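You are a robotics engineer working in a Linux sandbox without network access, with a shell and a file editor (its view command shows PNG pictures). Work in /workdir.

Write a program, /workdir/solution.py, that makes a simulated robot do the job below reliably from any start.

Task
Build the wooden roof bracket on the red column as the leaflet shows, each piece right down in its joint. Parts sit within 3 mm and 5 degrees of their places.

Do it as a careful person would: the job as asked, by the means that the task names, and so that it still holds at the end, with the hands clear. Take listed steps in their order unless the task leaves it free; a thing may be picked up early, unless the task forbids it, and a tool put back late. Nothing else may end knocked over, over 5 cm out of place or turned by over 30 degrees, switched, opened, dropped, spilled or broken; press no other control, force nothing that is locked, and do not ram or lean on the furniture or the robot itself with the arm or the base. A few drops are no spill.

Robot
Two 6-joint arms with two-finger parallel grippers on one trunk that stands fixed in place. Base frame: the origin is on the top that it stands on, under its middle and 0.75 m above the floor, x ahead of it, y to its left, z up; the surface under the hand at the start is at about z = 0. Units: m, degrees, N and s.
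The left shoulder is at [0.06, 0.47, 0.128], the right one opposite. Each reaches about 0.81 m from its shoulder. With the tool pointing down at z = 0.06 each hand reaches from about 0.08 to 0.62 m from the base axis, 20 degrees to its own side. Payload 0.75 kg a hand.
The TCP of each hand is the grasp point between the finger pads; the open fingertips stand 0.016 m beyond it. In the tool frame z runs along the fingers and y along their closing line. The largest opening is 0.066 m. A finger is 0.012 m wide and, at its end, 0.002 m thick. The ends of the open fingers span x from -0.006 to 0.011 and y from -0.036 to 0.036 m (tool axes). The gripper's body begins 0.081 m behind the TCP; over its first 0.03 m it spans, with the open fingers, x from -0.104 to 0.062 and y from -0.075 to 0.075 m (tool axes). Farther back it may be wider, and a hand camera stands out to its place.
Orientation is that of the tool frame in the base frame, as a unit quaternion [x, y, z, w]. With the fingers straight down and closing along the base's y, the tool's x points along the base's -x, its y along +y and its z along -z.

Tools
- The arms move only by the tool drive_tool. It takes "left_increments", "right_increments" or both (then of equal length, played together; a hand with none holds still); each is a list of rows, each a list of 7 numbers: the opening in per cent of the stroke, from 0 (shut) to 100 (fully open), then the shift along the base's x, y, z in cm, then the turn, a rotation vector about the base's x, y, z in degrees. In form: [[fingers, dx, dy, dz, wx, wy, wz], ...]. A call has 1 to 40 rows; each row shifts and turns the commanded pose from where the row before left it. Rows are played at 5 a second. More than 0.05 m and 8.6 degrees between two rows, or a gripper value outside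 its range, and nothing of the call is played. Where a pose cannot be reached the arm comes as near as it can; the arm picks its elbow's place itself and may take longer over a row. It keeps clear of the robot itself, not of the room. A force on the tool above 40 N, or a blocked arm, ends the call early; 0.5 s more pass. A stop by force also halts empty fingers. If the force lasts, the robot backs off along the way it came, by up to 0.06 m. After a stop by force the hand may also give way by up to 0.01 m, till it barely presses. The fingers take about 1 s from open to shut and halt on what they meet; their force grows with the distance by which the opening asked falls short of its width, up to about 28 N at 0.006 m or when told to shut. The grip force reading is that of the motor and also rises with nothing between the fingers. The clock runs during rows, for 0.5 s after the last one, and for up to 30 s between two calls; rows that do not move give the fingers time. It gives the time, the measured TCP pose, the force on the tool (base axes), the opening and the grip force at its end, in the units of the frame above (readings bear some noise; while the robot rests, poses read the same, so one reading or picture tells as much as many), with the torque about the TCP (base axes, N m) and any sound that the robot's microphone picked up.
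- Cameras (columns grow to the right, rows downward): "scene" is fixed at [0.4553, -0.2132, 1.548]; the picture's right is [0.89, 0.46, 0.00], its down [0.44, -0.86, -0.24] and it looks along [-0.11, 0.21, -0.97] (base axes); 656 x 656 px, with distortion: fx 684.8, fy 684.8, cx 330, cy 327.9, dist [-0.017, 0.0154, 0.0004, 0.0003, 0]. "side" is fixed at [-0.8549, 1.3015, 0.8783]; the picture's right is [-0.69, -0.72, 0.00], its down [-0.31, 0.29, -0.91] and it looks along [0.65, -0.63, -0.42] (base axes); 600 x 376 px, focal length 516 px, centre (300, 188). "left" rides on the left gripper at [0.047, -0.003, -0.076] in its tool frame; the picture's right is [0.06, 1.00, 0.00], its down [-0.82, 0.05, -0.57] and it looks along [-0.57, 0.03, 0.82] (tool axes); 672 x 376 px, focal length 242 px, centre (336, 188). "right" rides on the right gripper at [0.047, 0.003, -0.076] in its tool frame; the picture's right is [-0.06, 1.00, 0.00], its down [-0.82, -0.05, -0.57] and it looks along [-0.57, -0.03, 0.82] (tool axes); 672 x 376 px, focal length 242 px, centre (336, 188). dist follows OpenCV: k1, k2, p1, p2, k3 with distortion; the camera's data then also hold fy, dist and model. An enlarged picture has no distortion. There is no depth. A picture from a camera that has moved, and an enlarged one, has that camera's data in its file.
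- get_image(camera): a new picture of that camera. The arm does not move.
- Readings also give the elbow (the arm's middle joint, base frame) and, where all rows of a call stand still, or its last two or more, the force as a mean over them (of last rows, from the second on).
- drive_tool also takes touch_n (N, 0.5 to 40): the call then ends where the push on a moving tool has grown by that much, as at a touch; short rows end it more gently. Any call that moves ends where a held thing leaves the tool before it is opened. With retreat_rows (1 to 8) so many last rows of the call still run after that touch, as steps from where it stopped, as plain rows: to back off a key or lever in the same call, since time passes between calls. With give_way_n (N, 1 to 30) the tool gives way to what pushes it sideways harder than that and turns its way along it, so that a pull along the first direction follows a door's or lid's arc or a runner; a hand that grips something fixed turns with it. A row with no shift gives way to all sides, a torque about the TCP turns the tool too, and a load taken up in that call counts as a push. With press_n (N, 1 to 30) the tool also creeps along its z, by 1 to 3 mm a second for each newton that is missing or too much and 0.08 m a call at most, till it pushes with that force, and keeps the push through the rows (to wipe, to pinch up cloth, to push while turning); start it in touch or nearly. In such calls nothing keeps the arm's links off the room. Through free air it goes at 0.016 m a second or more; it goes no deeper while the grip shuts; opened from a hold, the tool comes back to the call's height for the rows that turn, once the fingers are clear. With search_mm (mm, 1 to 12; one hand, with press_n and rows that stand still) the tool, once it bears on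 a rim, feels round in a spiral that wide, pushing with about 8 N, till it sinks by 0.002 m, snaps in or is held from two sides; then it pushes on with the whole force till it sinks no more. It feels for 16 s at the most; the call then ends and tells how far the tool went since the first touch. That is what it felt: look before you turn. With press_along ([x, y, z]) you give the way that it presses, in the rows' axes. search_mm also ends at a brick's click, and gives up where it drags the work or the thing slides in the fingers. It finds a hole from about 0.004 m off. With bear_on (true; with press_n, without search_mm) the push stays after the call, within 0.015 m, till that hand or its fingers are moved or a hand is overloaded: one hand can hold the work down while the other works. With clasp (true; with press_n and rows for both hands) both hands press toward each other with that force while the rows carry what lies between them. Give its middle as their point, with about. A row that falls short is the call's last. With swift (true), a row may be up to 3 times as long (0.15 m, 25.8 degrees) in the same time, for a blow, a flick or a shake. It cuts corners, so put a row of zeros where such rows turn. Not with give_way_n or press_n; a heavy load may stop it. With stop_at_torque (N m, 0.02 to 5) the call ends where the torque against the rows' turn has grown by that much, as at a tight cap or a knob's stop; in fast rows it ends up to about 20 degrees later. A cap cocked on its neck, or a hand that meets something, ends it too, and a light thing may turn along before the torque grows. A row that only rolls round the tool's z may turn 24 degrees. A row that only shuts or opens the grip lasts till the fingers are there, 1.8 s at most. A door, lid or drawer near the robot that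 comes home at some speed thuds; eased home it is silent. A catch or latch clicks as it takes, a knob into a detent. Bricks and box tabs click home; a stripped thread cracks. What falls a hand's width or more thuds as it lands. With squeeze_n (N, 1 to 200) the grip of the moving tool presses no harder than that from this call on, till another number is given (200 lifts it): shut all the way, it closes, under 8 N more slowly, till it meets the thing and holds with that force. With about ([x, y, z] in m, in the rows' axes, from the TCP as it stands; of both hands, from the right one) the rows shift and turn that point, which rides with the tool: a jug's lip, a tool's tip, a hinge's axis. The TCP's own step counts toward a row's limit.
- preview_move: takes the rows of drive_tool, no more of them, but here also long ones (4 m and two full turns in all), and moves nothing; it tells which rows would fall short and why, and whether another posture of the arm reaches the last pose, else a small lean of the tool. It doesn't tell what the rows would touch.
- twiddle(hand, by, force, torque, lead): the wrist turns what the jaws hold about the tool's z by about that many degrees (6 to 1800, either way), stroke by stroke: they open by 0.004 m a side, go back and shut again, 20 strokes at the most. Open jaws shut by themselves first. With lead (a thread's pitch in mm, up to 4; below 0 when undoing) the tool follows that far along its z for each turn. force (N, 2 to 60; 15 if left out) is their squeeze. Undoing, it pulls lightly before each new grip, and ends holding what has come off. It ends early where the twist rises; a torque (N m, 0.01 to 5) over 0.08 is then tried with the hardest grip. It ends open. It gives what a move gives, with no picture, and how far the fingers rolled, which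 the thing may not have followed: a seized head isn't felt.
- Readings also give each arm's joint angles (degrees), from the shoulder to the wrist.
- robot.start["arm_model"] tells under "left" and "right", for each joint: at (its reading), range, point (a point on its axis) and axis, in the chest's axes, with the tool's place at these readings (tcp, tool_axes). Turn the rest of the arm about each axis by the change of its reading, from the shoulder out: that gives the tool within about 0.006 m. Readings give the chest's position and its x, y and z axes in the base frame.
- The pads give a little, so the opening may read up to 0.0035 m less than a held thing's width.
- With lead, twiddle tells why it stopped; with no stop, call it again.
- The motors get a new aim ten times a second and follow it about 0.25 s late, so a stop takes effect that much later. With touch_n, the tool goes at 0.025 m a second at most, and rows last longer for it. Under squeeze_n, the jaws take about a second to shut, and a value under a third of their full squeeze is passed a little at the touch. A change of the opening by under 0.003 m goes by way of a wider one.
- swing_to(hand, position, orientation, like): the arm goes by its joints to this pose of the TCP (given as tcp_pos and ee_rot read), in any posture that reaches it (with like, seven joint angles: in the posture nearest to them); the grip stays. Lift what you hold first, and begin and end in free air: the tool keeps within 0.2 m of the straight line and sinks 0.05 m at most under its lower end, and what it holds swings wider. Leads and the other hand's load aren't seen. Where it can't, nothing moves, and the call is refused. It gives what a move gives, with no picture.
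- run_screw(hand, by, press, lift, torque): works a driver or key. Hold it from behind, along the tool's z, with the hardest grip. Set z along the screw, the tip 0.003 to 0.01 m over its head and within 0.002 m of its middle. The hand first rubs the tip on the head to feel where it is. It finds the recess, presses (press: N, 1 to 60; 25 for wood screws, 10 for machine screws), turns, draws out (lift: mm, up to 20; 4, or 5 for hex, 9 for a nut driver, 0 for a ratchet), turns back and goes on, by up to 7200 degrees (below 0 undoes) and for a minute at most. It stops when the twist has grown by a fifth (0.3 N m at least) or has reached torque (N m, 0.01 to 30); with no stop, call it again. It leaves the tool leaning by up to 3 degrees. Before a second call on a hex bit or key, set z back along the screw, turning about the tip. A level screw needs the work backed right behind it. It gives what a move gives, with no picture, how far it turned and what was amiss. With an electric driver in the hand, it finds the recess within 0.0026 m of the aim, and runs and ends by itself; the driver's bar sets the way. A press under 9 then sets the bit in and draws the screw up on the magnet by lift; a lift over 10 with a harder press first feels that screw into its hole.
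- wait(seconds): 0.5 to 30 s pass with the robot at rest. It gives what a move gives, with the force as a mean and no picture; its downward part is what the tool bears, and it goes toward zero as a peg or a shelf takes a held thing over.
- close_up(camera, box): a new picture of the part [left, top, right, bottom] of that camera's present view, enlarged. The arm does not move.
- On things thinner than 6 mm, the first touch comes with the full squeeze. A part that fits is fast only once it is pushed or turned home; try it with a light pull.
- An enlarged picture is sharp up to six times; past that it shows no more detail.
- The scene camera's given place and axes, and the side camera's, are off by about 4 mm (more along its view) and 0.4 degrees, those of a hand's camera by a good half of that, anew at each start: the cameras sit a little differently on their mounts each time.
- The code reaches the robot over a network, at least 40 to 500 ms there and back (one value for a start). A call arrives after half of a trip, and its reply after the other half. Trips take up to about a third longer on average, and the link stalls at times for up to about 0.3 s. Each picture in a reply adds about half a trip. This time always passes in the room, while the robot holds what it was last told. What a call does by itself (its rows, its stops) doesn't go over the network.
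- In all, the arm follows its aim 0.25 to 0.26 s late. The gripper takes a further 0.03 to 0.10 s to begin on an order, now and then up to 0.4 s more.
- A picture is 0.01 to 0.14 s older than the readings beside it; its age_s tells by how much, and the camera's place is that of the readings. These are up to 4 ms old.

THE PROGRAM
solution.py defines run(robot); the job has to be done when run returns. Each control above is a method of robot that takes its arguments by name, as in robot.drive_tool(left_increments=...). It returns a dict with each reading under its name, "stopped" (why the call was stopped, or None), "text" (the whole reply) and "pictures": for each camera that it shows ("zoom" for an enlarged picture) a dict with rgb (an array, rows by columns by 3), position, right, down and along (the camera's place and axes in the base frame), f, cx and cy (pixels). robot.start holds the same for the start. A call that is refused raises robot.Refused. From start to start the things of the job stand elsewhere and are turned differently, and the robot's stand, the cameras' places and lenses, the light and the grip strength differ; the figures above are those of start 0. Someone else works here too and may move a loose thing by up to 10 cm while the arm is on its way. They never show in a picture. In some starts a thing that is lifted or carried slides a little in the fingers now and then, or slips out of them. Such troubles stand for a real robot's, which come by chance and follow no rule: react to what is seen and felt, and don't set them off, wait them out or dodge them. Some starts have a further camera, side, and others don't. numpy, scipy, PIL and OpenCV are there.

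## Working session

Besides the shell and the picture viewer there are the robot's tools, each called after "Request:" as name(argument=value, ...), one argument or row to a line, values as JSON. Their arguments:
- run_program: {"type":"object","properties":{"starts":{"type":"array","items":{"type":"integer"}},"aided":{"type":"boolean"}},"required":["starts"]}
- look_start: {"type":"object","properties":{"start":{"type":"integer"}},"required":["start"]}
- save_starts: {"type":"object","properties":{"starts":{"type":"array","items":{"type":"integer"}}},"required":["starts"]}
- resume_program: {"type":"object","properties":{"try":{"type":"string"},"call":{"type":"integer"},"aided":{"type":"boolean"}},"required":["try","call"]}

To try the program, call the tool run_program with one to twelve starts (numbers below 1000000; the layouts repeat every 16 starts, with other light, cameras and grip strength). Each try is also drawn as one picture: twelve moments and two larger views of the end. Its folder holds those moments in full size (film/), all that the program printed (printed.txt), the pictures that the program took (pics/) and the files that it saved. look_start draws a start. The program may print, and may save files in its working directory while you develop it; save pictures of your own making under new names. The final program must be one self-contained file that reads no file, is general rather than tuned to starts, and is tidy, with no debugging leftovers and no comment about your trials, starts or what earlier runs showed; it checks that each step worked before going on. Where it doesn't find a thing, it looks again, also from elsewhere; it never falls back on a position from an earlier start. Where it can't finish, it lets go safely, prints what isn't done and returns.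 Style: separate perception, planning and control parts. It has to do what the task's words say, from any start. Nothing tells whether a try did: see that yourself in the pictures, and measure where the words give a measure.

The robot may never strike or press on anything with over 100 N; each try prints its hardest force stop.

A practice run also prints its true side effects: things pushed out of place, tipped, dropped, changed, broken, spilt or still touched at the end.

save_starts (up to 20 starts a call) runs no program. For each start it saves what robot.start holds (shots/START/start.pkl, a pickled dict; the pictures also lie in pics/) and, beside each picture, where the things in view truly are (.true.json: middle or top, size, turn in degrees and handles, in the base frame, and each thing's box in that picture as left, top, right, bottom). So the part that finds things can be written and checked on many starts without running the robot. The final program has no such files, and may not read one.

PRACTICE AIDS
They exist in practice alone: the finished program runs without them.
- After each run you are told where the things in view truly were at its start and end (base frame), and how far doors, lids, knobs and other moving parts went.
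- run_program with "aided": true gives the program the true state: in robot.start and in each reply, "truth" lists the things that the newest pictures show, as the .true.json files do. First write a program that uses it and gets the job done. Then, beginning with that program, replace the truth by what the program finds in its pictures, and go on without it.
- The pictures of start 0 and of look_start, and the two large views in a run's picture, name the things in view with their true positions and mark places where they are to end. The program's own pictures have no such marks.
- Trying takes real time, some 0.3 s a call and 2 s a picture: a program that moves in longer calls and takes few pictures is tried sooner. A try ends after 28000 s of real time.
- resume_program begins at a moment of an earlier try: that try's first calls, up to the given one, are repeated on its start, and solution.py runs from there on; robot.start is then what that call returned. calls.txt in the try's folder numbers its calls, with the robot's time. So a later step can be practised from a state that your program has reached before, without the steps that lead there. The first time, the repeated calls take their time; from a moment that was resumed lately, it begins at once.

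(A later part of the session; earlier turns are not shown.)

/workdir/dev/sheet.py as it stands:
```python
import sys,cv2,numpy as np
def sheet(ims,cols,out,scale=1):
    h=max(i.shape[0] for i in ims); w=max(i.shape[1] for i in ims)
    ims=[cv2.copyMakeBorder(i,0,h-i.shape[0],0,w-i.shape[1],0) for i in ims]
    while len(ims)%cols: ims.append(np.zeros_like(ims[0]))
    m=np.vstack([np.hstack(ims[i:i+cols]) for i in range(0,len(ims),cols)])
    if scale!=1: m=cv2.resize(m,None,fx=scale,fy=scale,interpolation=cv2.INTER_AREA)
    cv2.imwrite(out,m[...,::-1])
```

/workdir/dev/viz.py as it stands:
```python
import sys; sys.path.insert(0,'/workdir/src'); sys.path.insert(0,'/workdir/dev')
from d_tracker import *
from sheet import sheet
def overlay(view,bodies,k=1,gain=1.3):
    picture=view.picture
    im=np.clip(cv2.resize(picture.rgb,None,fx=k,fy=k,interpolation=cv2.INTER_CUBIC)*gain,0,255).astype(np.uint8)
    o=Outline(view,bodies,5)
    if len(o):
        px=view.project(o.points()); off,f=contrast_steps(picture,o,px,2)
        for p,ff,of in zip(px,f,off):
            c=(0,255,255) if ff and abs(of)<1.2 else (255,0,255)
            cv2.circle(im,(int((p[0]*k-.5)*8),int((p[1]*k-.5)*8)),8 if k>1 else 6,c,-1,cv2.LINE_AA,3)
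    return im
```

```bash
cd /workdir; tail -8 src/b_parts.py; cat src/h_drive.py
```

```text
LINK = hulk(box((-35, 35), (-40, 40), (-30, 310)))
ARM_BASE = hulk(ring(105, 0, 8) + ring(105, 25, 8), ring(72, 0, 8) + ring(72, 150, 8))
ARM_BASE_ROOM = hulk(ring(105, 0, 16) + ring(105, 65, 16) + ring(72, 90, 16), ring(72, 0, 16) + ring(72, 150, 16))
POLE = hulk(ring(45, 0, 8) + ring(36, 70, 8), ring(20, 50, 8) + [(x - 160, y, z) for x, y, z in ring(20, 610, 8)])
# What lies beyond the work area is not known, so the hands stay above it, and on this side of the leaflet's back.
OUTSKIRTS = hulk(box((-300, 800), (-1300, -620), (0, 150)), box((-300, 800), (850, 1300), (0, 150)),
                 box((430, 800), (-1300, -580), (0, 280)))
WALL = hulk(box((0, 200), (-1300, 1300), (0, 900)))
from g_planner import *

# =============================================================================================
# Control: one arm
# =============================================================================================


class Setback(Exception):
    """Something did not work, and the step has to be begun anew."""


class Friction:
    """How far the aims have to lead the joints; a Kalman filter learns it from the moves.

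    The lead has four parts of six values each: the offset of the commanded pose, the give under
    the arm's weight, a local remainder, and the band of friction within which a joint stays stuck.
    """
    OFFSET, LOCAL = slice(0, 6), slice(12, 18)
    SCATTER = np.array([0.07, 0.17, 0.28, 0.12, 0.22, 0.14]) * DEG
    ADRIFT = np.array([5 * MM] * 3 + [0.9 * DEG] * 3)  # how far the commanded pose may be from the one read

    def __init__(self, kinematics):
        self.kinematics = kinematics
        self.values = np.r_[np.zeros(6), np.array([0, 2.3, 0.8, 6, 4, 0]) * DEG, np.zeros(6), np.ones(6)]
        self.covariance = np.diag(np.r_[self.ADRIFT, np.array([0, 1, 1, 5, 5, 0]) * DEG,
                                        [0.25 * DEG] * 6, [0, 0.2, 0, 0, 0, 0]] ** 2)

    def rows(self, joints, ways):
        tool = self.kinematics.tool(joints)
        offset = np.linalg.solve(self.kinematics.jacobian(joints, tool[:3, 3]), block_diag(np.eye(3), tool[:3, :3]))
        levers = self.kinematics.jacobian(joints, apply(tool, (0, 0, -0.12)))[2]
        bands = np.array([0.15, 0.25 - 1.15 * levers[SHOULDER], 0.28, 0.15, 0.15, 0.16]) * DEG
        return np.hstack([offset, np.diag(levers), np.eye(6), np.diag(ways * bands)])

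    def aim_for(self, joints, ways):
        """The aim that brings each joint here from below (way 1) or from above (way -1)."""
        return joints + self.rows(joints, ways) @ self.values

    def ways(self, joints, aim):
        """Where in their bands of friction the joints rest, from -1 to 1."""
        middle = self.aim_for(joints, 0)
        return (aim - middle) / (self.aim_for(joints, 1) - middle)

    def forget(self, part, share, spread):
        keep = np.ones(len(self.values))
        keep[part] = np.sqrt(1 - share)
        self.values, self.covariance = keep * self.values, np.outer(keep, keep) * self.covariance
        self.covariance[part, part] += share * spread ** 2 * np.eye(6)

    def learn(self, joints, aim, ways, travelled):
        """Takes in where the joints have come to rest. A way of 0 is not known; it counts only after a long move."""
        self.forget(self.LOCAL, min(1.0, 0.02 + travelled), 0.25 * DEG)
        far, rows = travelled > 0.1, self.rows(joints, ways)
        noise = self.SCATTER ** 2 + (ways == 0) * (0.4 * DEG if far else 100.0) ** 2
        surprise = aim - joints - rows @ self.values
        oddness = surprise @ np.linalg.solve(rows @ self.covariance @ rows.T + np.diag(noise), surprise) / 30
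        if oddness > 1 and far:
            self.covariance[self.OFFSET, self.OFFSET] += np.diag(self.ADRIFT ** 2) * oddness
        elif oddness > 1:
            noise *= oddness
        gain = self.covariance @ rows.T @ np.linalg.inv(rows @ self.covariance @ rows.T + np.diag(noise))
        self.values += gain @ surprise
        self.covariance -= gain @ rows @ self.covariance


class Drive:
    """Moves one arm."""

    def __init__(self, robot, hand):
        self.robot, self.hand, self.kinematics = robot, hand, hand.kinematics
        self.friction = Friction(hand.kinematics)
        self.aim, self.command = hand.joints, hand.reading
        self.opening = STROKE

    def rows_to(self, aim, stride):
        """Rows, none longer than the stride, that take the command to this aim."""
        count = 1
        while True:
            tools = [self.command] + [self.kinematics.tool(each) for each in np.linspace(self.aim, aim, count + 1)[1:]]
            steps = np.array([np.r_[after[:3, 3] - before[:3, 3], to_turn(after[:3, :3] @ before[:3, :3].T)]
                              for before, after in zip(tools, tools[1:])])
            excess = max(norm(steps[:, :3], axis=1).max() / stride, norm(steps[:, 3:], axis=1).max() / (8 * DEG))
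            if excess <= 1:
                break
            count = max(count + 1, int(count * excess))
        self.aim, self.command = aim, tools[-1]
        return [[100 * self.opening / STROKE, *step[:3] * 100, *step[3:] / DEG] for step in steps]

    def play(self, aims, stride=0.03):
        """Sends the arm through these aims."""
        hand, before = self.hand, self.hand.angles
        rows = np.array([row for aim in aims for row in self.rows_to(aim, stride)])
        for first in range(0, len(rows), 40):
            reply = self.robot.drive_tool(**{hand.side + '_increments': rows[first:first + 40].tolist()})
            hand.read(reply)
            if reply['stopped'] or 'out of reach' in reply['text']:
                self.aim, self.command = hand.joints, hand.reading
                self.friction.forget(Friction.OFFSET, 1.0, Friction.ADRIFT)
                hand.failures.append(hand.joints)
                raise Setback(f'the {hand.side} arm was stopped: {reply["stopped"] or "out of reach"}')
        moved = hand.angles - before
        if len(aims) > 1:
            ways = np.sign(aims[-1] - aims[-2]) * (np.abs(aims[-1] - aims[-2]) > 2 * DEG)
        else:
            strained = np.trunc(np.clip(self.friction.ways(hand.angles, self.aim), -1, 1))
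            ways = np.where(np.abs(moved) > 0.15 * DEG, np.sign(moved), strained)
        self.friction.learn(hand.angles, self.aim, ways, norm(moved))
        if hand.held and self.opening == 0 and hand.opening < 8 * MM:
            raise Setback(f'the {hand.held.kind.name} has slipped out')

    def grip(self, opening):
        self.opening = opening
        self.play([self.aim])

    def follow(self, path, stride=0.03):
        """Goes through these postures."""
        legs = np.diff([self.hand.joints, *path], axis=0)
        self.play([self.friction.aim_for(joints, np.clip(leg / (0.3 * DEG), -1, 1)) for joints, leg in zip(path, legs)],
                  stride)
        if np.abs(self.hand.angles - path[-1]).max() > 8 * DEG:
            raise Setback(f'the {self.hand.side} arm has not got to where it was sent')

    def nudge(self, change):
        """Turns some joints a little, and eases the others so that they stay stuck."""
        angles = self.hand.angles
        ways = np.where(change != 0, np.sign(change), np.clip(self.friction.ways(angles, self.aim), -0.3, 0.3))
        self.play([self.friction.aim_for(angles + change, ways)], 0.01)

    def misfit(self, body, goal, tolerance, on_arc=False):
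        """How far a body on the tool is from its goal, and what each joint does about that (in tolerances).

        On the arc, it only has to be where the shoulder alone will bring it down to the goal.
        """
        now = body.world
        error = np.r_[goal[:3, 3] - now[:3, 3], to_turn(goal[:3, :3] @ now[:3, :3].T)]
        effect = self.kinematics.jacobian(self.hand.joints, now[:3, 3])
        shear = np.eye(6)
        if on_arc:
            shear[:, 2] = -effect[:, SHOULDER] / effect[2, SHOULDER]
            shear[2, 2] = 1
        weigh = block_diag(goal[:3, :3].T, goal[:3, :3].T) @ shear / tolerance[:, None]
        return weigh @ error, weigh @ effect

    @staticmethod
    def within(error, factor=1.0):
        return max(norm(error[:2]), *np.abs(error[2:])) <= factor

    def settle(self, body, goal, tolerance, on_arc=False, tries=12):
        """Brings a body on the tool to its goal, stirring as few joints as will do."""
        for _ in range(tries):
            error, effect = self.misfit(body, goal, tolerance, on_arc)
            if self.within(error):
                return True
            best_cost, best = np.inf, None
            for chosen in map(np.array, itertools.islice(itertools.product((False, True), repeat=6), 1, None)):
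                own = effect[:, chosen] * DEG
                turn = np.linalg.solve(own.T @ own + 0.5 * np.eye(chosen.sum()), own.T @ error)
                cost = np.sum((error - own @ turn) ** 2) + 0.5 * turn @ turn + np.sum((0.06 * own) ** 2 + 0.01)
                if cost < best_cost:
                    best_cost, best = cost, np.zeros(6)
                    best[chosen] = 0.9 * turn * DEG
            self.nudge(best)
        return self.within(self.misfit(body, goal, tolerance, on_arc)[0])

    def sink(self, body, level, step=5 * MM):
        """Lowers a body on the tool to a level by the shoulder alone; False if it is held up on the way."""
        shoulder, stuck = np.eye(6)[SHOULDER], 0
        steady = self.friction.aim_for(self.hand.angles, 0)
        while (left := body.world[2, 3] - level) > 1.2 * MM and stuck < 3:
            lever = -self.kinematics.jacobian(self.hand.joints, body.world[:3, 3])[2, SHOULDER]
            lower = self.friction.aim_for(self.hand.angles + shoulder * min(left, step) / lever, shoulder)
            self.play([np.where(shoulder, lower, steady)], 0.02)
            stuck = stuck + 1 if body.world[2, 3] - level > left - 0.4 * MM else 0
        return stuck < 3

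    def rise(self, height):
        """Lifts the tool by the shoulder alone."""
        self.follow([swung_up(self.hand, self.hand.joints, height)], 0.01)
```

```bash
cd /workdir; cat src/i_job.py
```

```text
from h_drive import *

# =============================================================================================
# Control: the job
# =============================================================================================

ROUGHLY = tolerances((2.0, 2.0, 3.0), (3, 4, 3))
FOR_GRASP = tolerances((1.5, 2.0, 1.3), (2.5, 4, 3))
FOR_BLOCK = tolerances((0.5, 0.5, 1.5), (1.2, 1.2, 1.5))
FOR_BAR = tolerances((0.55, 0.5, 1.5), (1.2, 0.7, 0.4))
CENTRED = tolerances((1.0, 1.3, 4.0), (5, 5, 0.7))
SEATED = tolerances((2.0, 2.0, 1.2), (3.5, 3.5, 5))
SAME_HOLD = tolerances((9, 9, 9), (10, 10, 10))
HOVER = 3 * MM       # how far above a joint a piece is lined up
ENGAGED = 3.5 * MM   # how far it then goes in before the next look
LET_GO = 1.5 * MM    # how far above its place it is let go, so that the hand does not bear on the bracket
PATIENCE = 60        # steps without progress after which the job is given up; a setback counts as three


class Insertion:
    """Brings a held piece down into its joint, watched by the hands' cameras."""

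    def __init__(self, eyes, drive, hands, seat):
        self.eyes, self.drive, self.hands, self.seat = eyes, drive, hands, seat
        self.site, self.hand, self.piece = eyes.site, drive.hand, drive.hand.held
        self.radius = 70 * MM if seat.kind.is_bar else 45 * MM
        self.tolerance = FOR_BAR if seat.kind.is_bar else FOR_BLOCK
        self.aim_off, self.hold = np.array([seat.lead, 0.0, 0.0]), self.piece.local

    @property
    def target(self):
        return self.site.target(self.seat)

    @property
    def height(self):
        return apply(inverse(self.target), self.piece.world[:3, 3])[2]

    def posture(self, gate, height):
        """The posture, so far above a gate, from which the shoulder alone lowers the piece through it."""
        entering = shifted(self.target @ pose(self.aim_off), (gate - MM) * UP) @ inverse(self.piece.local)
        return swung_up(self.hand, self.hand.joints_for(entering), height + MM)

    def look(self, fresh=()):
        """Updates the model, with a wider search if need be; False if piece or bracket are not made out."""
        needed = [self.site.built, [self.piece]]
        spot = self.target[:3, 3] + 12 * MM * UP
        fit = self.eyes.look(self.hands, spot, self.radius + 35 * MM * bool(fresh), fresh, needed)
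        if not fit or fit.share(self.piece) < CLEARLY:
            self.eyes.look_in_hand(self.hand)
            fit = self.eyes.look(self.hands, spot, self.radius + 60 * MM, self.hands, needed)
        if np.any(np.abs(step_between(self.hold, self.piece.local)) > SAME_HOLD):
            raise Setback(f'the {self.piece.kind.name} has shifted in the fingers')
        return bool(fit)

    def line_up(self, gate):
        for tried in range(7):
            goal = self.hand.tool_at(self.posture(gate, HOVER)) @ self.piece.local
            error = self.drive.misfit(self.piece, goal, self.tolerance, on_arc=True)[0]
            if self.drive.within(error, 1.3 + 0.12 * tried):
                return True
            settled = self.drive.settle(self.piece, goal, self.tolerance, on_arc=True)
            if not self.look() or (tried > 2 and not settled):
                break
        return False

    def enter(self):
        """Takes the piece through its gates; False if it is caught at one."""
        gates = self.seat.gates
        for gate, level in zip(gates, [below + HOVER for below in gates[1:]] + [gates[-1] - ENGAGED]):
            if not self.line_up(gate):
                return False
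            self.drive.sink(self.piece, self.target[2, 3] + level, 7 * MM)
            if not self.look() or self.height > gate - 1.6 * MM:
                return False
        return True

    def centre(self):
        """Lets a bar draw the bracket, within the play of its joints, square and centred over the column."""
        for _ in range(3):
            goal = self.site.column.world @ self.seat.nominal @ pose(3 * MM * UP)
            if self.seat.kind.colour == GREEN:  # its notch has to stay in line with the slots for the blue bar
                goal = goal @ pose(step_between(goal, self.target)[:3] * [1, 0, 0])
            if self.drive.within(self.drive.misfit(self.piece, goal, CENTRED)[0]):
                break
            self.drive.settle(self.piece, goal, 1.2 * FOR_BAR, tries=5)
            if not self.look():
                break

    def finish(self):
        """Lowers the piece the rest of the way."""
        if self.seat.kind.is_bar:
            self.drive.sink(self.piece, self.target[2, 3] + 3.5 * MM)
            self.centre()
        self.drive.sink(self.piece, self.target[2, 3] + LET_GO)


class Job:
    def __init__(self, robot):
        self.site = Site(robot.start)
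        self.eyes = Eyes(robot, self.site)
        self.drives = {hand: Drive(robot, hand) for hand in self.site.hands}
        self.random = np.random.default_rng(0)

    def build(self):
        site = self.site
        for hand in site.hands:
            self.eyes.calibrate(hand, *self.eyes.fingers_view(hand))
        self.eyes.suspect()
        most, effort = 0, 0
        while site.empty and effort < PATIENCE:
            effort += 1 if self.attempt(self.advance) else 3
            if len(site.built) > most:
                most, effort = len(site.built), 0
        self.stand_clear()
        if site.empty:
            print('Not in place:', ', '.join(seat.kind.name for seat in site.empty))
        else:
            print('The bracket is built.')

    def attempt(self, step, *arguments):
        """Runs a step; after a setback the hands back off and the model is put right."""
        try:
            step(*arguments)
            return True
        except Setback as setback:
            print(f'Setback: {setback}.')
        for hand in self.site.hands:
            hand.setbacks += 1
            with suppress(Setback):
                self.back_off(hand)
        return False

    def advance(self):
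        """Does the next thing that the state of the work calls for."""
        site, seat = self.site, self.site.empty[0]
        hand = next((hand for hand in site.hands if hand.held), None)
        if site.lacking() or (self.eyes.due and site.missing()):
            self.take_stock()
            if site.lacking():
                self.eyes.start_afresh()
                raise Setback(f'no {site.lacking().name} is in sight')
        elif not hand:
            self.pick(plan_pick(site))
        elif hand.held.kind is seat.kind and hand.setbacks % 3 < 2 and (plan := plan_delivery(site, hand, seat)):
            self.fit_in(hand, seat, plan)
        else:
            self.pass_on(hand)

    def stand_clear(self):
        for hand in self.site.hands * 3:
            if hand.held:
                self.attempt(self.pass_on, hand)
        for hand in self.site.hands:
            self.attempt(self.rest, hand)

    # Getting about

    def travel(self, hand, goal, make_way=True):
        """Takes a hand to a posture; the other one makes way if it has to."""
        path = plan_path(self.site, hand, goal)
        if path is None and make_way:
            with suppress(Setback):
                self.rest(self.site.other(hand))
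            path = plan_path(self.site, hand, goal)
        path = path or plan_path(self.site, hand, goal, thorough=True)
        if path is None:
            hand.failures.append(goal)
            raise Setback(f'the {hand.side} hand finds no way')
        self.drives[hand].follow(path[1:])
        hand.recall(goal)

    def rest(self, hand, heading=15 * DEG):
        goal = drawn_in(hand, hand.outward * heading)
        if norm(goal - hand.joints) > 5 * DEG:
            self.travel(hand, goal, make_way=False)

    def back_off(self, hand):
        """Notes a piece that has slipped out, and lifts a hand that is close to something."""
        site, drive = self.site, self.drives[hand]
        if hand.held and hand.opening < 8 * MM:
            self.eyes.lose(hand.give_up(), fallen=True)
        if not hand.held and drive.opening == 0:
            drive.grip(min(hand.opening + 14 * MM, STROKE))
        if site.column and Obstacles(site, hand).room(hand.joints, 10 * MM) < 10 * MM:
            drive.follow([lifted(hand, hand.joints, 30 * MM)], 0.01)

    def take_stock(self):
        """Looks for what is missing: first with the scene camera, then with the hands' own."""
        site, self.eyes.due = self.site, False
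        for hand in site.hands:
            with suppress(Setback):
                self.rest(hand, 100 * DEG)
        self.eyes.survey()
        for _ in range(16):
            if not site.missing() or self.eyes.interest.sum() * CELL ** 2 < (15 * MM) ** 2:
                break
            spot, options = plan_search(site, self.eyes.interest, self.eyes.searched)
            hand, joints, camera = options[0] if options else (None, None, spot)
            self.eyes.searched.append((spot, camera))
            if hand:
                self.drives[hand].opening = STROKE
                self.travel(hand, joints)
                self.eyes.search(hand, spot)

    # Taking and putting down

    def grasp(self, plan, on_table=True):
        """Closes a hand on a piece that lies about, or that the other hand holds out."""
        site, hand, piece = self.site, plan.hand, plan.piece
        drive, hold = self.drives[hand], inverse(piece.world) @ plan.frame @ plan.hold
        radius = np.inf if piece.kind.is_bar else 0.08
        near = PAD[2] - between_fingers(piece.kind, hold)[:, 2].min() + 12 * MM

        def tool(back=0.0):
            return standing_off(piece.world @ hold, back)

        def fail(reason):
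            hand.failures.append(hand.joints)
            raise Setback(reason)

        def look(size, fresh, share):
            if not self.eyes.look([hand], tool()[:3, 3], size, fresh, [[piece]], share):
                if on_table:
                    self.eyes.lose(piece)
                    self.eyes.search(hand, piece.middle)
                fail(f'the {piece.kind.name} is not where it was')

        drive.opening = plan.manner.opening(piece.kind, hold)
        self.travel(hand, hand.joints_for(tool(STANDOFF if on_table else WIDE_STANDOFF)), make_way=on_table)
        look(radius, [hand], 0.5)
        drive.follow([hand.joints_for(tool(near))], 0.015)
        look(0.7 * radius, (), 0.55)
        if Obstacles(site, hand, [piece], give=plan.manner.give).room(hand.joints_for(tool()), 0.0) < -2 * MM:
            fail(f'there is no room for the fingers beside the {piece.kind.name}')
        drive.settle(hand.tool, tool(near), ROUGHLY if plan.manner is EASY else FOR_GRASP, tries=6)
        drive.follow([hand.joints_for(tool(MM))], 0.004)
        short = -step_between(tool(), hand.tool.world)[2]
        on_rim = np.clip(21 * MM - apply(hold, PAD)[2], 0, 8 * MM)  # how much higher the fingers still get a hold
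        goal = tool(min(short, on_rim) if short > 4 * MM else 0.0)
        drive.settle(hand.tool, goal, FOR_GRASP, tries=4)
        if not drive.within(drive.misfit(hand.tool, goal, FOR_GRASP)[0], 2.5):
            fail(f'the fingers do not get down beside the {piece.kind.name}')
        drive.grip(0.0)
        width = 2 * piece.kind.core[2] if abs(hold[2, 1]) > 0.7 else piece.kind.width
        if abs(hand.opening - width) > 4 * MM:
            self.eyes.lose(piece)
            fail(f'the {piece.kind.name} was missed')
        site.loose.remove(piece)
        hand.take(piece)

    def pick(self, plan):
        if not plan:
            self.eyes.suspect()
            raise Setback(f'no {self.site.empty[0].kind.name} can be reached')
        hand = plan.hand
        self.grasp(plan)
        self.drives[hand].follow([lifted(hand, hand.joints, 25 * MM), hand.joints_for(standing_off(hand.tool.world))], 0.015)
        self.eyes.look_in_hand(hand)

    def pass_on(self, hand):
        """Gets rid of a piece that cannot go to its seat as it is held."""
        site, piece, hold = self.site, hand.held, inverse(hand.held.local)
        if plan := plan_relay(site, hand, piece, hold, site.seat_for(piece.kind)):
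            self.put_down(hand, plan)
        elif plan := plan_hand_over(site, hand, piece.kind, hold):
            self.hand_over(hand, plan)
        else:
            raise Setback(f'there is no room to put the {piece.kind.name} down')

    def hand_over(self, giver, plan):
        site, piece = self.site, giver.held
        self.travel(giver, giver.joints_for(plan.frame @ inverse(piece.local)))
        self.eyes.look_in_hand(giver)
        held = piece.local
        site.loose.append(giver.give_up())
        plan.piece, plan.frame = piece, piece.world
        try:
            self.grasp(plan, on_table=False)
        except Setback:
            site.loose = [each for each in site.loose if each is not piece]
            piece.local = giver.tool.world @ held
            giver.take(piece)
            self.let_go(plan.hand, self.drives[plan.hand].opening or plan.hand.opening + NARROW.spare)
            raise
        self.let_go(giver, giver.opening + NARROW.spare)
        self.eyes.look_in_hand(plan.hand)

    def let_go(self, hand, opening):
        """Opens a hand and draws it back."""
        self.drives[hand].grip(min(opening, STROKE))
        self.drives[hand].follow([hand.joints_for(standing_off(hand.tool.world))], 0.015)

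    def put_down(self, hand, plan):
        site, drive, piece = self.site, self.drives[hand], hand.held
        self.travel(hand, hand.joints_for(shifted(plan.frame @ plan.hold, 45 * MM * UP)))
        self.eyes.look([hand], plan.frame[:3, 3], np.inf, [hand], [[piece]])
        drive.follow([hand.joints_for(shifted(plan.frame, 10 * MM * UP) @ inverse(piece.local))], 0.015)
        drive.sink(piece, -8 * MM, 4 * MM)
        site.loose.append(hand.give_up())
        piece.local = pose(piece.world[:3, 3] * [1, 1, 0], rot_z(yaw_of(piece.world)))
        piece.local = site.resting(piece)
        self.let_go(hand, hand.opening + EASY.spare)

    # Fitting a piece into the bracket

    def fit_in(self, hand, seat, plan):
        site, drive, piece = self.site, self.drives[hand], hand.held
        turn = min(piece.kind.alike(np.eye(4)), key=lambda each: norm(site.target(seat) @ each - plan.frame))
        piece.local = piece.local @ inverse(turn)
        insertion = Insertion(self.eyes, drive, [hand], seat)
        self.travel(hand, insertion.posture(seat.gates[0], 35 * MM))
        if not insertion.look([hand]):
            hand.failures.append(hand.joints)
            self.eyes.lose_bracket()
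            drive.rise(50 * MM)
            raise Setback('the bracket is not where it was')
        if not plan_delivery(site, hand, seat) or hand.kinematics.leeway(insertion.posture(0.0, 0.0)) < -2 * DEG:
            raise Setback(f'the {piece.kind.name} has shifted in the fingers')
        watchers = self.post_watcher(hand, seat)
        insertion.hands += watchers
        for tried in range(3):
            drive.follow([insertion.posture(seat.gates[0], 11 * MM)], 0.01)
            if insertion.look(() if tried else watchers) and insertion.enter():
                break
            insertion.aim_off[:2] = self.random.normal((seat.lead, 0), 0.3 * MM)
        else:
            hand.failures.append(hand.joints)
            drive.rise(25 * MM)
            self.check_neighbours(insertion.hands, self.eyes.look(insertion.hands, insertion.target[:3, 3], 0.12))
            raise Setback(f'the {piece.kind.name} does not go into its joint')
        insertion.finish()
        seat.piece = hand.give_up()
        piece.hand_to(seat.carrier.piece)
        drive.grip(min(piece.kind.width + EASY.spare, STROKE))
        drive.rise(45 * MM)
        self.check_neighbours(insertion.hands, self.check_seated(insertion.hands, seat))

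    def check_neighbours(self, hands, fit):
        """Looks closely at each piece that lies on top and did not show as it should in this fit."""
        for seat in self.site.uppermost():
            if fit.expected[seat.piece] > 25 and fit.share(seat.piece) < BORNE_OUT:
                self.check_seated(hands, seat)

    def check_seated(self, hands, seat):
        """Makes sure that a piece is down in its joint, and gives the fit that shows it."""
        site, piece = self.site, seat.piece
        for wider in (1.0, 1.6):
            fit = self.eyes.inspect(hands, seat, wider * (85 * MM if piece.kind.is_bar else 60 * MM))
            found = fit.share(piece) > BORNE_OUT
            if found and np.all(np.abs(step_between(site.target(seat), piece.world)) < SEATED):
                return fit
        site.loose += site.vacate(seat)
        if not found:
            self.eyes.lose(piece, fallen=True)
        raise Setback(f'the {piece.kind.name} is not down in its joint')

    def post_watcher(self, holder, seat):
        """Brings the other hand to where it sees the joint from the side, if it can get there."""
        watcher = self.site.other(holder)
        self.drives[watcher].opening = STROKE
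        for joints in plan_watch(self.site, holder, seat)[:4]:
            if path := plan_path(self.site, watcher, joints):
                self.drives[watcher].follow(path[1:])
                watcher.recall(joints)
                return [watcher]
        return []


def run(robot):
    Job(robot).build()
```

```bash
cd /workdir; cat src/f_eyes.py; cat dev/hooks.py dev/env.py
```

```text
from e_finder import *

# ---------------------------------------------------------------------------------------------
# Looking: takes pictures and keeps the model in step with them
# ---------------------------------------------------------------------------------------------

BORNE_OUT = 0.4  # the share of a piece's edges that has to be found
CLEARLY = 0.65   # the share that leaves no doubt about its pose


class Eyes:
    def __init__(self, robot, site):
        self.robot, self.site = robot, site
        self.lenses = {name: Picture(robot.start['pictures'][name]) for name in SIDES + ('scene',)}
        self.greys = {name: table_grey(View(lens, Body(lens.camera), [])) for name, lens in self.lenses.items()}
        self.interest = np.zeros(AREA.shape[:2], np.float32)  # how likely each cell is to hold a missing piece
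        self.searched = []      # the spots looked at since, each with the camera's place
        self.refuted = []       # pieces that a hand did not find as the scene camera showed them
        self.disturbed = False  # once a piece has been lost, it may lie on its side
        self.due = True         # whether the table has to be looked over before the work goes on

    def close_up(self, camera, low, high):
        corners = np.round(np.r_[low, high]).astype(int).tolist()
        return self.robot.close_up(camera=camera, box=corners)['pictures']['zoom']

    def shoot(self, hand, spot=None, radius=np.inf):
        """A view from a hand's camera, enlarged to a ball round the spot."""
        lens = self.lenses[hand.side]
        centre, depth = (lens.centre, 1.0) if spot is None else lens.project(spot, hand.camera.world)
        size = lens.size * np.clip(2 * radius * lens.f / depth / lens.size[1], 0.2, 1.0)
        low = np.clip(centre - size / 2, 0, lens.size - size)
        picture = Picture(self.close_up(hand.side, low, low + size), self.greys[hand.side])
        return View(picture, hand.camera, [body for body in self.site.screens() if body is not hand.palm])

    def fingers_view(self, hand):
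        """A view of the hand's own fingertips, and these as bodies that stay as they are now."""
        tips = [Body(body.local, solid_from_mm(finger(sign)[:1]), hand.tool) for sign, body in hand.fingers.items()]
        roots = [Body(body.local, solid_from_mm(finger(sign)[1:], spacing=None), hand.tool)
                 for sign, body in hand.fingers.items()]
        view = self.shoot(hand, hand.tool.world[:3, 3], 25 * MM + hand.opening / 3)
        return View(view.picture, view.camera, roots), tips

    @staticmethod
    def calibrate(hand, view, tips):
        """Finds where the camera really sits on the hand."""
        fit = Fit().free(hand.camera, 3 * MM, 0.2 * DEG, home=hand.mount)
        fit.run([view], tips, ((20, False), (14, False), (8, False), (4, False), (2, False)))
        return fit.share(*tips) > 0.5

    # Finding what is missing

    def lose(self, piece, fallen=False):
        """Forgets where a piece is; it is first sought near its last place."""
        if piece in self.site.loose:
            self.site.loose.remove(piece)
        self.refuted += [] if fallen else [piece]
        self.disturbed = True
        self.suspect(piece.world[:2, 3], 0.25 if fallen else 0.1)

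    def start_afresh(self):
        self.refuted, self.disturbed = [], True
        self.suspect()

    def lose_bracket(self):
        self.site.located = False
        self.suspect(self.site.column.world[:2, 3], 0.15)

    def suspect(self, centre=(0.3, 0.1), spread=np.inf):
        self.interest = 1 / (1 + (norm(AREA - centre, axis=2) / spread) ** 4)
        self.searched, self.due = self.searched[-4:], True

    def survey(self):
        """Looks over the table with the scene camera, close-up by close-up."""
        site, lens = self.site, self.lenses['scene']
        cells = AREA[self.interest * site.workspace() > 0.05][::7]
        pixels = np.vstack([lens.project(np.c_[cells, np.full(len(cells), z)], lens.camera)[0] for z in (0.0, 0.2)])
        size = lens.size * 0.35
        corners = np.array(list(itertools.product(*np.linspace((0, 0), lens.size - size, 3).T)))
        tiles = [self.close_up('scene', low, low + size) for low in corners
                 if np.all((pixels > low) & (pixels < low + size), axis=1).any()]
        if tiles:
            picture = Picture(stitched(tiles), self.greys['scene'])
            view = View(picture, Body(picture.camera), site.screens() + site.held)
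            if not site.leaflet:
                site.leaflet = find_leaflet(view)
                site.trays = find_trays(view, [site.leaflet])
            for piece in list(site.loose):
                seen, agree = view.cover(piece, site.built + [site.leaflet])
                if seen > 0.6 and agree < 0.4:
                    site.loose.remove(piece)
            self.refuted = [piece for piece in self.refuted if view.cover(piece, [])[1] > 0.7]
            view.screens += self.refuted
            self.take_in(view, 1.0)

    def search(self, hand, spot):
        """Looks for missing pieces with a hand's camera: closely at a spot, and all round it."""
        wide = self.look([hand], spot, np.inf, [hand]).views[0]
        if self.disturbed:
            self.take_in(self.shoot(hand, spot, 0.15 if any(kind.is_bar for kind in self.site.missing()) else 0.07), 4.0)
        self.take_in(wide, 4.0)

    def take_in(self, view, slack):
        site = self.site
        known = site.loose + [site.leaflet]
        if not site.located:
            self.find_bracket(view, known, slack)
        known += site.built * site.located
        overhead, wanted = Overhead(view, known), site.missing() - Counter([COLUMN])
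        found = overhead.find(wanted, known, self.disturbed, slack)
        for piece in found:
            piece.local = site.resting(piece)
        site.loose += found
        pieces = grown(overhead.covered(site.loose), 4)
        self.interest[overhead.lit | pieces | grown(footprint([site.leaflet] + site.built[:site.located]), 4)] = 0
        self.interest[overhead.hints({kind.colour for kind in site.missing()}) & ~pieces] = 6
        self.interest *= site.workspace()
        site.rough[overhead.open] = (overhead.steps() | overhead.coloured | ~overhead.lit)[overhead.open]
        site.rough[pieces] = 0

    def find_bracket(self, view, known, slack):
        """Finds the column, together with what is built on it."""
        site = self.site
        above, kind = site.built[1:], COLUMN
        if above:
            back = inverse(site.column.world)
            lumps = [(apply(back @ piece.world, lump), colour) for piece in site.built
                     for lump, colour in zip(piece.solid.lumps, piece.solid.colours)]
            kind = Kind('bracket', Solid(lumps), ([WOOD] + [p.kind.colour for p in above if p.kind.is_bar])[-1], 1)
        level = kind.solid.high[2] - MID_LEVEL
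        for piece in Overhead(view, known, level).find(Counter([kind]), known, slack=slack):
            yaw = yaw_of(piece.world) if above else 90 * DEG + wrap(yaw_of(piece.world), 90 * DEG)
            site.seats[0].piece, site.located = site.column or piece, True
            site.column.local = pose(piece.world[:3, 3] * [1, 1, 0], rot_z(yaw))

    # Following what is known

    def look(self, hands, spot, radius, fresh=(), needed=(), share=BORNE_OUT):
        """Fits the hands and the pieces round a spot to what these hands' cameras see.

        The fresh hands have come far since their last look. If one of the needed groups of pieces
        is not borne out, the model stays as it was and the result is None.
        """
        site = self.site
        views = [self.shoot(hand, spot, radius) for hand in hands]
        held = [hand.held for hand in hands if hand.held]
        pieces = [piece for piece in site.built + site.loose
                  if norm(piece.middle - spot) < piece.solid.radius + 0.16]
        restore = snapshot(pieces + held + [hand.tool for hand in hands])
        for hand, view in zip(hands, views):
            if hand in fresh and pieces:
                if hand.held:
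                    register(hand.held, [view], [hand.held], 6 * MM)
                register(hand.tool, [view], pieces + held, 30 * MM)
                self.fit([hand], [view], pieces + held, COARSE[:4], fresh)
        fit = self.fit(hands, views, pieces + held, MEDIUM, fresh)
        if any(fit.share(*group) < share for group in needed):
            restore()
            return None
        if needed and list(fresh) == hands[:1] == hands:
            excess = hands[0].excess()
            for body in {hands[0].tool, needed[0][0].chain()[-1]}:
                body.local = excess @ body.local
        for hand in hands:
            hand.note_sighting()
        return fit

    def inspect(self, hands, seat, radius):
        """Finds the piece of a seat: it may have sunk into its place, or hang above it."""
        site, piece = self.site, seat.piece
        views = [self.shoot(hand, piece.middle, radius) for hand in hands]
        held = [hand.held for hand in hands if hand.held]
        bodies = site.built + held + [hand.tool for hand in hands]
        restore, outcomes = snapshot(bodies), []
        for guess in (inverse(piece.carrier.world) @ site.target(seat), piece.local):
            restore()
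            piece.local = guess
            fit = self.fit(hands, views, site.built + held, MEDIUM, unsure=piece)
            outcomes.append((fit.share(piece) + fit.share(*site.built), fit, snapshot(bodies)))
        _, fit, take_up = max(outcomes, key=lambda outcome: outcome[0])
        take_up()
        for hand in hands:
            hand.note_sighting()
        return fit

    def look_in_hand(self, hand):
        """Finds how the held piece lies in the fingers, even if it has slid or swung round the pads."""
        piece = hand.held
        view = self.shoot(hand, hand.tool.world[:3, 3], 70 * MM if piece.kind.is_bar else 42 * MM)
        before, outcomes = piece.local, []
        for swing in np.array([0, -12, 12, -25, 25, -40, 40]) * DEG:
            piece.local = pose(PAD, rot_y(swing)) @ pose(-PAD) @ before
            register(piece, [view], [piece], 10 * MM if swing else 6 * MM)
            piece.local[1, 3] -= apply(piece.local, piece.kind.core)[1]
            fit = Fit().free(piece, np.array([3, 1, 3]) * MM, np.array([2, 6, 2]) * DEG, hand.tool.world[:3, :3])
            outcomes.append((fit.run([view], [piece], COARSE).share(piece) - 0.1 * abs(swing), fit, piece.local))
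            if outcomes[0][0] > 0.7:
                break
        share, fit, local = max(outcomes, key=lambda outcome: outcome[0])
        piece.local = local if share > BORNE_OUT else before
        return fit

    def fit(self, hands, views, bodies, stages, fresh=(), unsure=None):
        fit = Fit()
        for hand in hands:
            doubt = 1.0 if hand in fresh else 0.3
            fit.free(hand.tool, 8 * MM * doubt, 2.5 * DEG * doubt)
            if hand.held:
                fit.free(hand.held, np.array([2, 0.4, 2]) * MM, np.array([0.7, 3, 0.7]) * DEG, hand.tool.world[:3, :3])
        for seat in self.site.seats[1:]:
            if seat.piece in bodies and seat.piece is not unsure:
                fit.free(seat.piece, seat.play[:3], seat.play[3:], seat.piece.world[:3, :3], seat.home)
        for piece in bodies:
            if piece is unsure:
                fit.free(piece, 4 * MM, 6 * DEG)
            elif piece in self.site.loose:
                tilt = 0.4 if tilt_of(piece.world) < 4 * DEG else 3
                fit.free(piece, 2 * MM, np.array([tilt, tilt, 3]) * DEG, home=self.site.resting(piece))
        return fit.run(views, bodies, stages)
"""Dev only: logs and overlays for the job."""
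import sys; sys.path.insert(0,'/workdir/dev')
import time,pickle,os,traceback,types,shutil
SRC=os.environ.get('JOBSRC','/workdir/dev/frozen.py')
import importlib.util
spec=importlib.util.spec_from_file_location('job',SRC); J=importlib.util.module_from_spec(spec); sys.modules['job']=J
for m in 'a_geometry b_parts c_model d_tracker e_finder f_eyes g_planner h_drive i_job'.split(): sys.modules[m]=J
spec.loader.exec_module(J)
from job import *
from viz import overlay
from sheet import sheet
np.set_printoptions(precision=1,suppress=True,linewidth=200)
LOG=open('log.txt','w',buffering=1); T0=time.time(); N=[0]; CALLS=[0]; CTX={'t':0}
def log(*a): print(' '.join(' '.join(map(str,('c%d'%CALLS[0],)+a)).replace('[ ','[').split(' ')).replace('  ',' ').replace('  ',' '),file=LOG)
U=np.r_[[MM]*3,[DEG]*3]
TRUTH=[]; MOVES=[]; LOOKS=[]
class Counting:
    def __init__(s,r): s._r=r; s.start=r.start; s.Refused=r.Refused
    def __getattr__(s,k):
        f=getattr(s._r,k)
        def g(**kw):
            CALLS[0]+=1; r=f(**kw)
            CTX['t']=r.get('t',CTX['t'])
            if k=='drive_tool': MOVES.append((CALLS[0],list(kw)[0][:-11],{n:v for n,v in r.items() if n.startswith(list(kw)[0][:4])}))
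            if k=='drive_tool' and (r['stopped'] or 'short' in r['text'] or 'thud' in r['text'] or 'sound' in r['text']): log('TEXT',' | '.join(l for l in r['text'].split('\n') if not l.startswith(('left_','right_','chest','t:')))[:300])
            if r.get('truth'): CTX['truth']=r['truth']; TRUTH.append((CALLS[0],r['truth']))
            return r
        return g
def wrap_(cls,name,after=None,before=None):
    f=getattr(cls,name)
    def g(*a,**k):
        if before: before(*a,**k)
        r=f(*a,**k)
        if after: after(r,*a,**k)
        return r
    setattr(cls,name,g)
def save(tag,fit):
    N[0]+=1; bodies=[b for b in fit.expected]
    if bodies and fit.views: sheet([overlay(v,bodies,gain=1.2) for v in fit.views],len(fit.views),'v%03d_%s.jpg'%(N[0],tag))
    return N[0]
def after_fit(fit,*a,**k): CTX['fit']=fit
wrap_(Eyes,'fit',after_fit)
def after_look(fit,eyes,hands,spot,radius,fresh=(),needed=(),share=None,unsure=None):
    failed=fit is None; fit=fit or CTX['fit']
    S=eyes.site; n=save('look',fit); txt=' FAILED' if failed else ''
    for h in hands:
        if h in fresh: txt+=' %s d%s t%s'%(h.side[0],np.round(h.drift/MM).astype(int),np.round(h.twist/DEG).astype(int))
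        if h.held:
            txt+=' held %.2f'%fit.share(h.held); c=step_between(CTX.get('hold',h.held.local),h.held.local)/U; CTX['hold']=h.held.local
            if np.abs(c).max()>2.5 and np.abs(c).max()<80: txt+=' MOVED %s'%c
    b=[p for p in S.built if p in fit.expected]; l=[p for p in S.loose if p in fit.expected]
    if l and not S.held and unsure is None: txt+=' loose %.2f'%fit.share(min(l,key=lambda p:norm(p.middle-spot)))
    if b: txt+=' built %.2f'%fit.share(*b)
    if S.held and S.empty and S.column and norm(S.held[0].middle-S.column.middle)<.3:
        e=step_between(S.target(S.empty[0]),S.held[0].world)/U; txt+=' ERR %s'%e
    if unsure is not None:
        for s in S.seats:
            if s.piece is unsure: txt+=' SEAT %s %.2f'%(step_between(S.target(s),unsure.world)/U,fit.share(unsure))
        txt+=' each '+' '.join('%d/%d'%(fit.found[p],fit.expected[p]) for p in S.built)
    if len(S.built)>1 and b: txt+=' L%s'%(step_between(S.seats[1].home,S.seats[1].piece.local)[3:]/DEG)
    LOOKS.append((CALLS[0],bool(fresh),failed,[(h.side,h.reading,h.tool.local,h.held.world if h.held else None) for h in hands],[p.world for p in S.built]))
    log(' v%d'%n,'F' if fresh else ' ',txt)
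wrap_(Eyes,'look',after_look)
wrap_(Eyes,'inspect',lambda fit,e,hands,seat,r:after_look(fit,e,hands,seat.piece.middle,r,(),(),None,seat.piece))
def after_inhand(fit,eyes,hand):
    CTX['hold']=hand.held.local
    h=inverse(hand.held.local); log(' v%d inhand %.2f pad'%(save('inhand',fit),fit.share(hand.held)),apply(h,PAD)/MM,'axis z',h[:3,2]/DEG,'w %.1f'%(hand.opening/MM))
wrap_(Eyes,'look_in_hand',after_inhand)
def after_take(r,eyes,view,slack):
    S=eyes.site; N[0]+=1; im=overlay(view,S.built+S.loose) if S.built+S.loose else view.picture.rgb.copy()
    for tr in S.trays:
        for l in tr.solid.lumps: cv2.polylines(im,[cv2.convexHull(view.project(apply(tr.world,l)).astype(np.int32))],True,(255,0,0),1)
    sheet([im],1,'v%03d_find.jpg'%N[0]); log(' v%d FOUND'%N[0],len(S.loose),'missing',{k.name:v for k,v in S.missing().items()},'tilted',[(p.kind.name,round(tilt_of(p.world)/DEG)) for p in S.loose if tilt_of(p.world)>.1],'TRUE',[(t['name'],np.round(np.array(t['centre'])*1000).astype(int).tolist(),t['tilt']) for t in CTX.get('truth',[]) if t.get('tilt',0)>5 or (t['centre'][2]>.025 and t['centre'][2]<.1 and 'col' not in t['name'])])
    sheet([np.dstack([S.rough*255,np.clip(eyes.interest*100,0,255),0*S.rough]).astype(np.uint8)],1,'v%03d_map.png'%N[0])
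wrap_(Eyes,'take_in',after_take)
wrap_(Job,'pick',None,lambda j,p:log('PICK',p.hand.side,p.piece.kind.name,p.piece.middle*1000,'cost %.1f'%p.cost,'tool z',p.hold[:3,2]/DEG,'pad',apply(p.hold,PAD)/MM,'manner',MANNERS.index(p.manner),'t %.0f'%CTX['t']) if p else log('PICK none'))
wrap_(Job,'put_down',lambda r,j,h,p:log(' down at',j.site.loose[-1].middle*1000),lambda j,h,p:log('PUT',h.side))
wrap_(Job,'hand_over',None,lambda j,h,p:log('HANDOVER',h.side,p.frame[:3,3]*1000,'cost %.1f'%p.cost,'pad',apply(p.hold,PAD)/MM,'z',p.hold[:3,2]/DEG))
wrap_(Job,'fit_in',None,lambda j,h,s,p:log('FIT',h.side,j.site.seats.index(s),s.kind.name,p.frame[:3,3]*1000,'cost %.1f'%p.cost))
wrap_(Job,'travel',lambda r,j,h,g,*a,**k:log(' travel',h.side,'off',(h.reading[:3,3]-h.kinematics.tool(g)[:3,3])/MM))
def b_settle(d,*a,**k): CTX['c']=CALLS[0]
def a_settle(r,d,body,goal,tol,on_arc=False,tries=0):
    if CALLS[0]>CTX['c']: log(' settle',CALLS[0]-CTX['c'],r,d.misfit(body,goal,tol,on_arc)[0])
wrap_(Drive,'settle',a_settle,b_settle)
wrap_(Drive,'sink',lambda r,d,b,l,*a:log(' sink',CALLS[0]-CTX['c'],r,'%.1f'%((b.world[2,3]-l)/MM)),b_settle)
import state
def keep(tag,*more):
    j=CTX['job']; state.dump(J,'s%04d_%s.pkl'%(CALLS[0],tag),(j.site,j.eyes.greys,j.eyes.interest,{h.side:(d.friction,d.aim,d.command,d.opening) for h,d in j.drives.items()})+more)
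wrap_(Job,'advance',None,lambda j:keep('advance'))
wrap_(Eyes,'take_in',None,lambda e,v,s:keep('take',v,s))
wrap_(Eyes,'shoot',lambda v,e,h,*a:keep('shot'+h.side[0],v))
_init=Setback.__init__
def init(self,*a): _init(self,*a); log('SETBACK',*a)
Setback.__init__=init
START=int(os.getcwd().rsplit('start',1)[1]) if 'start' in os.getcwd() else 0
if 500<=START<1000:
    RND=np.random.default_rng(START); _follow=Drive.follow; _travel=Job.travel
    def travel(j,h,*a,**k):
        CTX['drop']=bool(h.held) and RND.random()<.28
        try: return _travel(j,h,*a,**k)
        finally: CTX['drop']=False
    def follow(d,path,stride=.03):
        if CTX.get('drop') and d.hand.held:
            route=[d.hand.joints,*path]; ls=np.cumsum([0]+[length_of(a,b) for a,b in zip(route,route[1:])]); at=RND.uniform(.02,.85)*ls[-1]; i=np.searchsorted(ls,at)
            _follow(d,route[1:i]+[route[i-1]+(route[i]-route[i-1])*(at-ls[i-1])/(ls[i]-ls[i-1])],stride)
            log('CHAOS drop',d.hand.held.kind.name,d.hand.held.middle*1000); CTX['drop']=False; CTX['dropped']=d.hand.held.kind.name
            d.grip(STROKE); d.grip(0.0)
        _follow(d,path,stride)
    Job.travel=travel; Drive.follow=follow
def run(robot):
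    job=CTX['job']=Job(Counting(robot))
    try: job.build()
    except Exception: log(traceback.format_exc()[-1200:]); print(traceback.format_exc()[-150:])
    pickle.dump(TRUTH,open('truth.pkl','wb')); pickle.dump((MOVES,LOOKS),open('moves.pkl','wb')); log('END cpu',time.process_time(),'built',len(job.site.built)-1,'t',CTX['t']); print('built',len(job.site.built)-1,'calls',CALLS[0],'real s',round(time.time()-T0))
"""Dev only: from env import *  gives the joined code as J, and load()."""
import sys,os,glob,pickle,json,time,importlib.util; sys.path.insert(0,'/workdir/dev')
spec=importlib.util.spec_from_file_location('job','/workdir/dev/frozen.py'); J=importlib.util.module_from_spec(spec); sys.modules['job']=J
for m in 'a_geometry b_parts c_model d_tracker e_finder f_eyes g_planner h_drive i_job'.split(): sys.modules[m]=J
spec.loader.exec_module(J)
from job import *
import state
from viz import overlay
from sheet import sheet
np.set_printoptions(precision=1,suppress=True,linewidth=200)
def load(run,start,name): return state.load(J,sorted(glob.glob('/workdir/runs/%03d_start%d/s%s*.pkl'%(run,start,name)))[0])
def eyes_for(run,start,snap):
    class R: pass
    R.start={'pictures':{n:dict(json.load(open('/workdir/runs/%03d_start%d/pics/000_%s.json'%(run,start,n))),rgb=cv2.imread('/workdir/runs/%03d_start%d/pics/000_%s.png'%(run,start,n))[...,::-1].copy()) for n in ('left','right','scene')}}
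    e=Eyes(R,snap[0]); e.greys,e.interest=snap[1:3]; return e
```

```bash
cd /workdir; grep -E "CHAOS|SETBACK|PICK|PUT|HANDOVER|FIT|TEXT|FOUND|MOVED|END" runs/034_start512/log.txt | cut -c1-260 | head -40; ls runs/034_start512 | grep -v "^s0\|^v" 
```

```text
c12 v1 FOUND 15 missing {} tilted [] TRUE []
c12 PICK right large block [594.8 -275.6 16.5] cost 4.1 tool z [28.6 0. -49.6] pad [0. 0. 16.] manner 0 t 11
c21 FIT right 1 large block [335.6 107. 85. ] cost 1.4
c22 TEXT right joints allow a turn about the tool's z of: [180.0, -160.0] | stopped in row 8 (right hand): the held thing left the tool; the commanded pose is now the measured one
c22 SETBACK the right arm was stopped: stopped in row 8 (right hand): the held thing left the tool; the commanded pose is now the measured one
c31 v5 FOUND 15 missing {} tilted [] TRUE []
c31 PICK right large block [627.5 -290.5 16.5] cost 4.3 tool z [28.6 0. -49.6] pad [0. 0. 16.] manner 0 t 52
c41 FIT right 1 large block [335.6 107. 85. ] cost 1.4
c42 CHAOS drop large block [613.6 -294.2 177.1]
c43 TEXT right joints allow a turn about the tool's z of: [160.0, -180.0] | heard: thud
c44 SETBACK the large block has slipped out
c53 v9 FOUND 15 missing {} tilted [] TRUE []
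c53 PICK right large block [613.1 -292.8 16.5] cost 4.3 tool z [28.6 0. -49.6] pad [0. 0. 16.] manner 0 t 90
c63 FIT right 1 large block [335.6 107. 85. ] cost 1.4
c64 CHAOS drop large block [592.5 -298.2 195.2]
c65 TEXT right joints allow a turn about the tool's z of: [160.0, -180.0] | heard: thud
c66 SETBACK the large block has slipped out
c75 v13 FOUND 15 missing {} tilted [] TRUE []
c75 PICK right large block [629.7 -314.2 16.5] cost 4.3 tool z [28.6 0. -49.6] pad [0. 0. 16.] manner 0 t 126
c84 FIT right 1 large block [335.6 107. 85. ] cost 1.5
c106 PICK left short green arm [330.1 449.1 18. ] cost 3.6 tool z [ 9.9 0. -56.4] pad [-43. 0. 12.] manner 0 t 174
c114 FIT left 2 short green arm [335.9 106.3 105.8] cost 0.9
c117 v25 F l d[-5 -9 1] t[2 -1 3] held 0.93 MOVED [0.8 0.3 -2.2 0. -3.1 -0.3] built 0.98 ERR [3.3 -2.7 47.2 -2.6 1.3 -0.2] L[0.1 0.4 0. ]
c133 PICK left short blue arm [458.4 135.8 12.6] cost 2.9 tool z [ 9.9 0. -56.4] pad [-43. 0. 12.] manner 0 t 213
c143 FIT left 3 short blue arm [335.6 107. 106. ] cost 0.9
c144 CHAOS drop short blue arm [426.6 124.2 170.4]
c145 TEXT left joints allow a turn about the tool's z of: [170.0, -180.0] | heard: thud
c146 SETBACK the short blue arm has slipped out
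c159 v33 FOUND 13 missing {} tilted [('short blue arm', 91)] TRUE [('short blue arm', [453, 191, 8], 90)]
c159 PICK none
c159 SETBACK no short blue arm can be reached
c159 PICK none
c159 SETBACK no short blue arm can be reached
c159 PICK none
c159 SETBACK no short blue arm can be reached
c159 PICK none
c159 SETBACK no short blue arm can be reached
c159 PICK none
c159 SETBACK no short blue arm can be reached
c159 PICK none
calls.txt
film
film.png
log.txt
moves.pkl
pics
printed.txt
solution.py
truth.pkl
```

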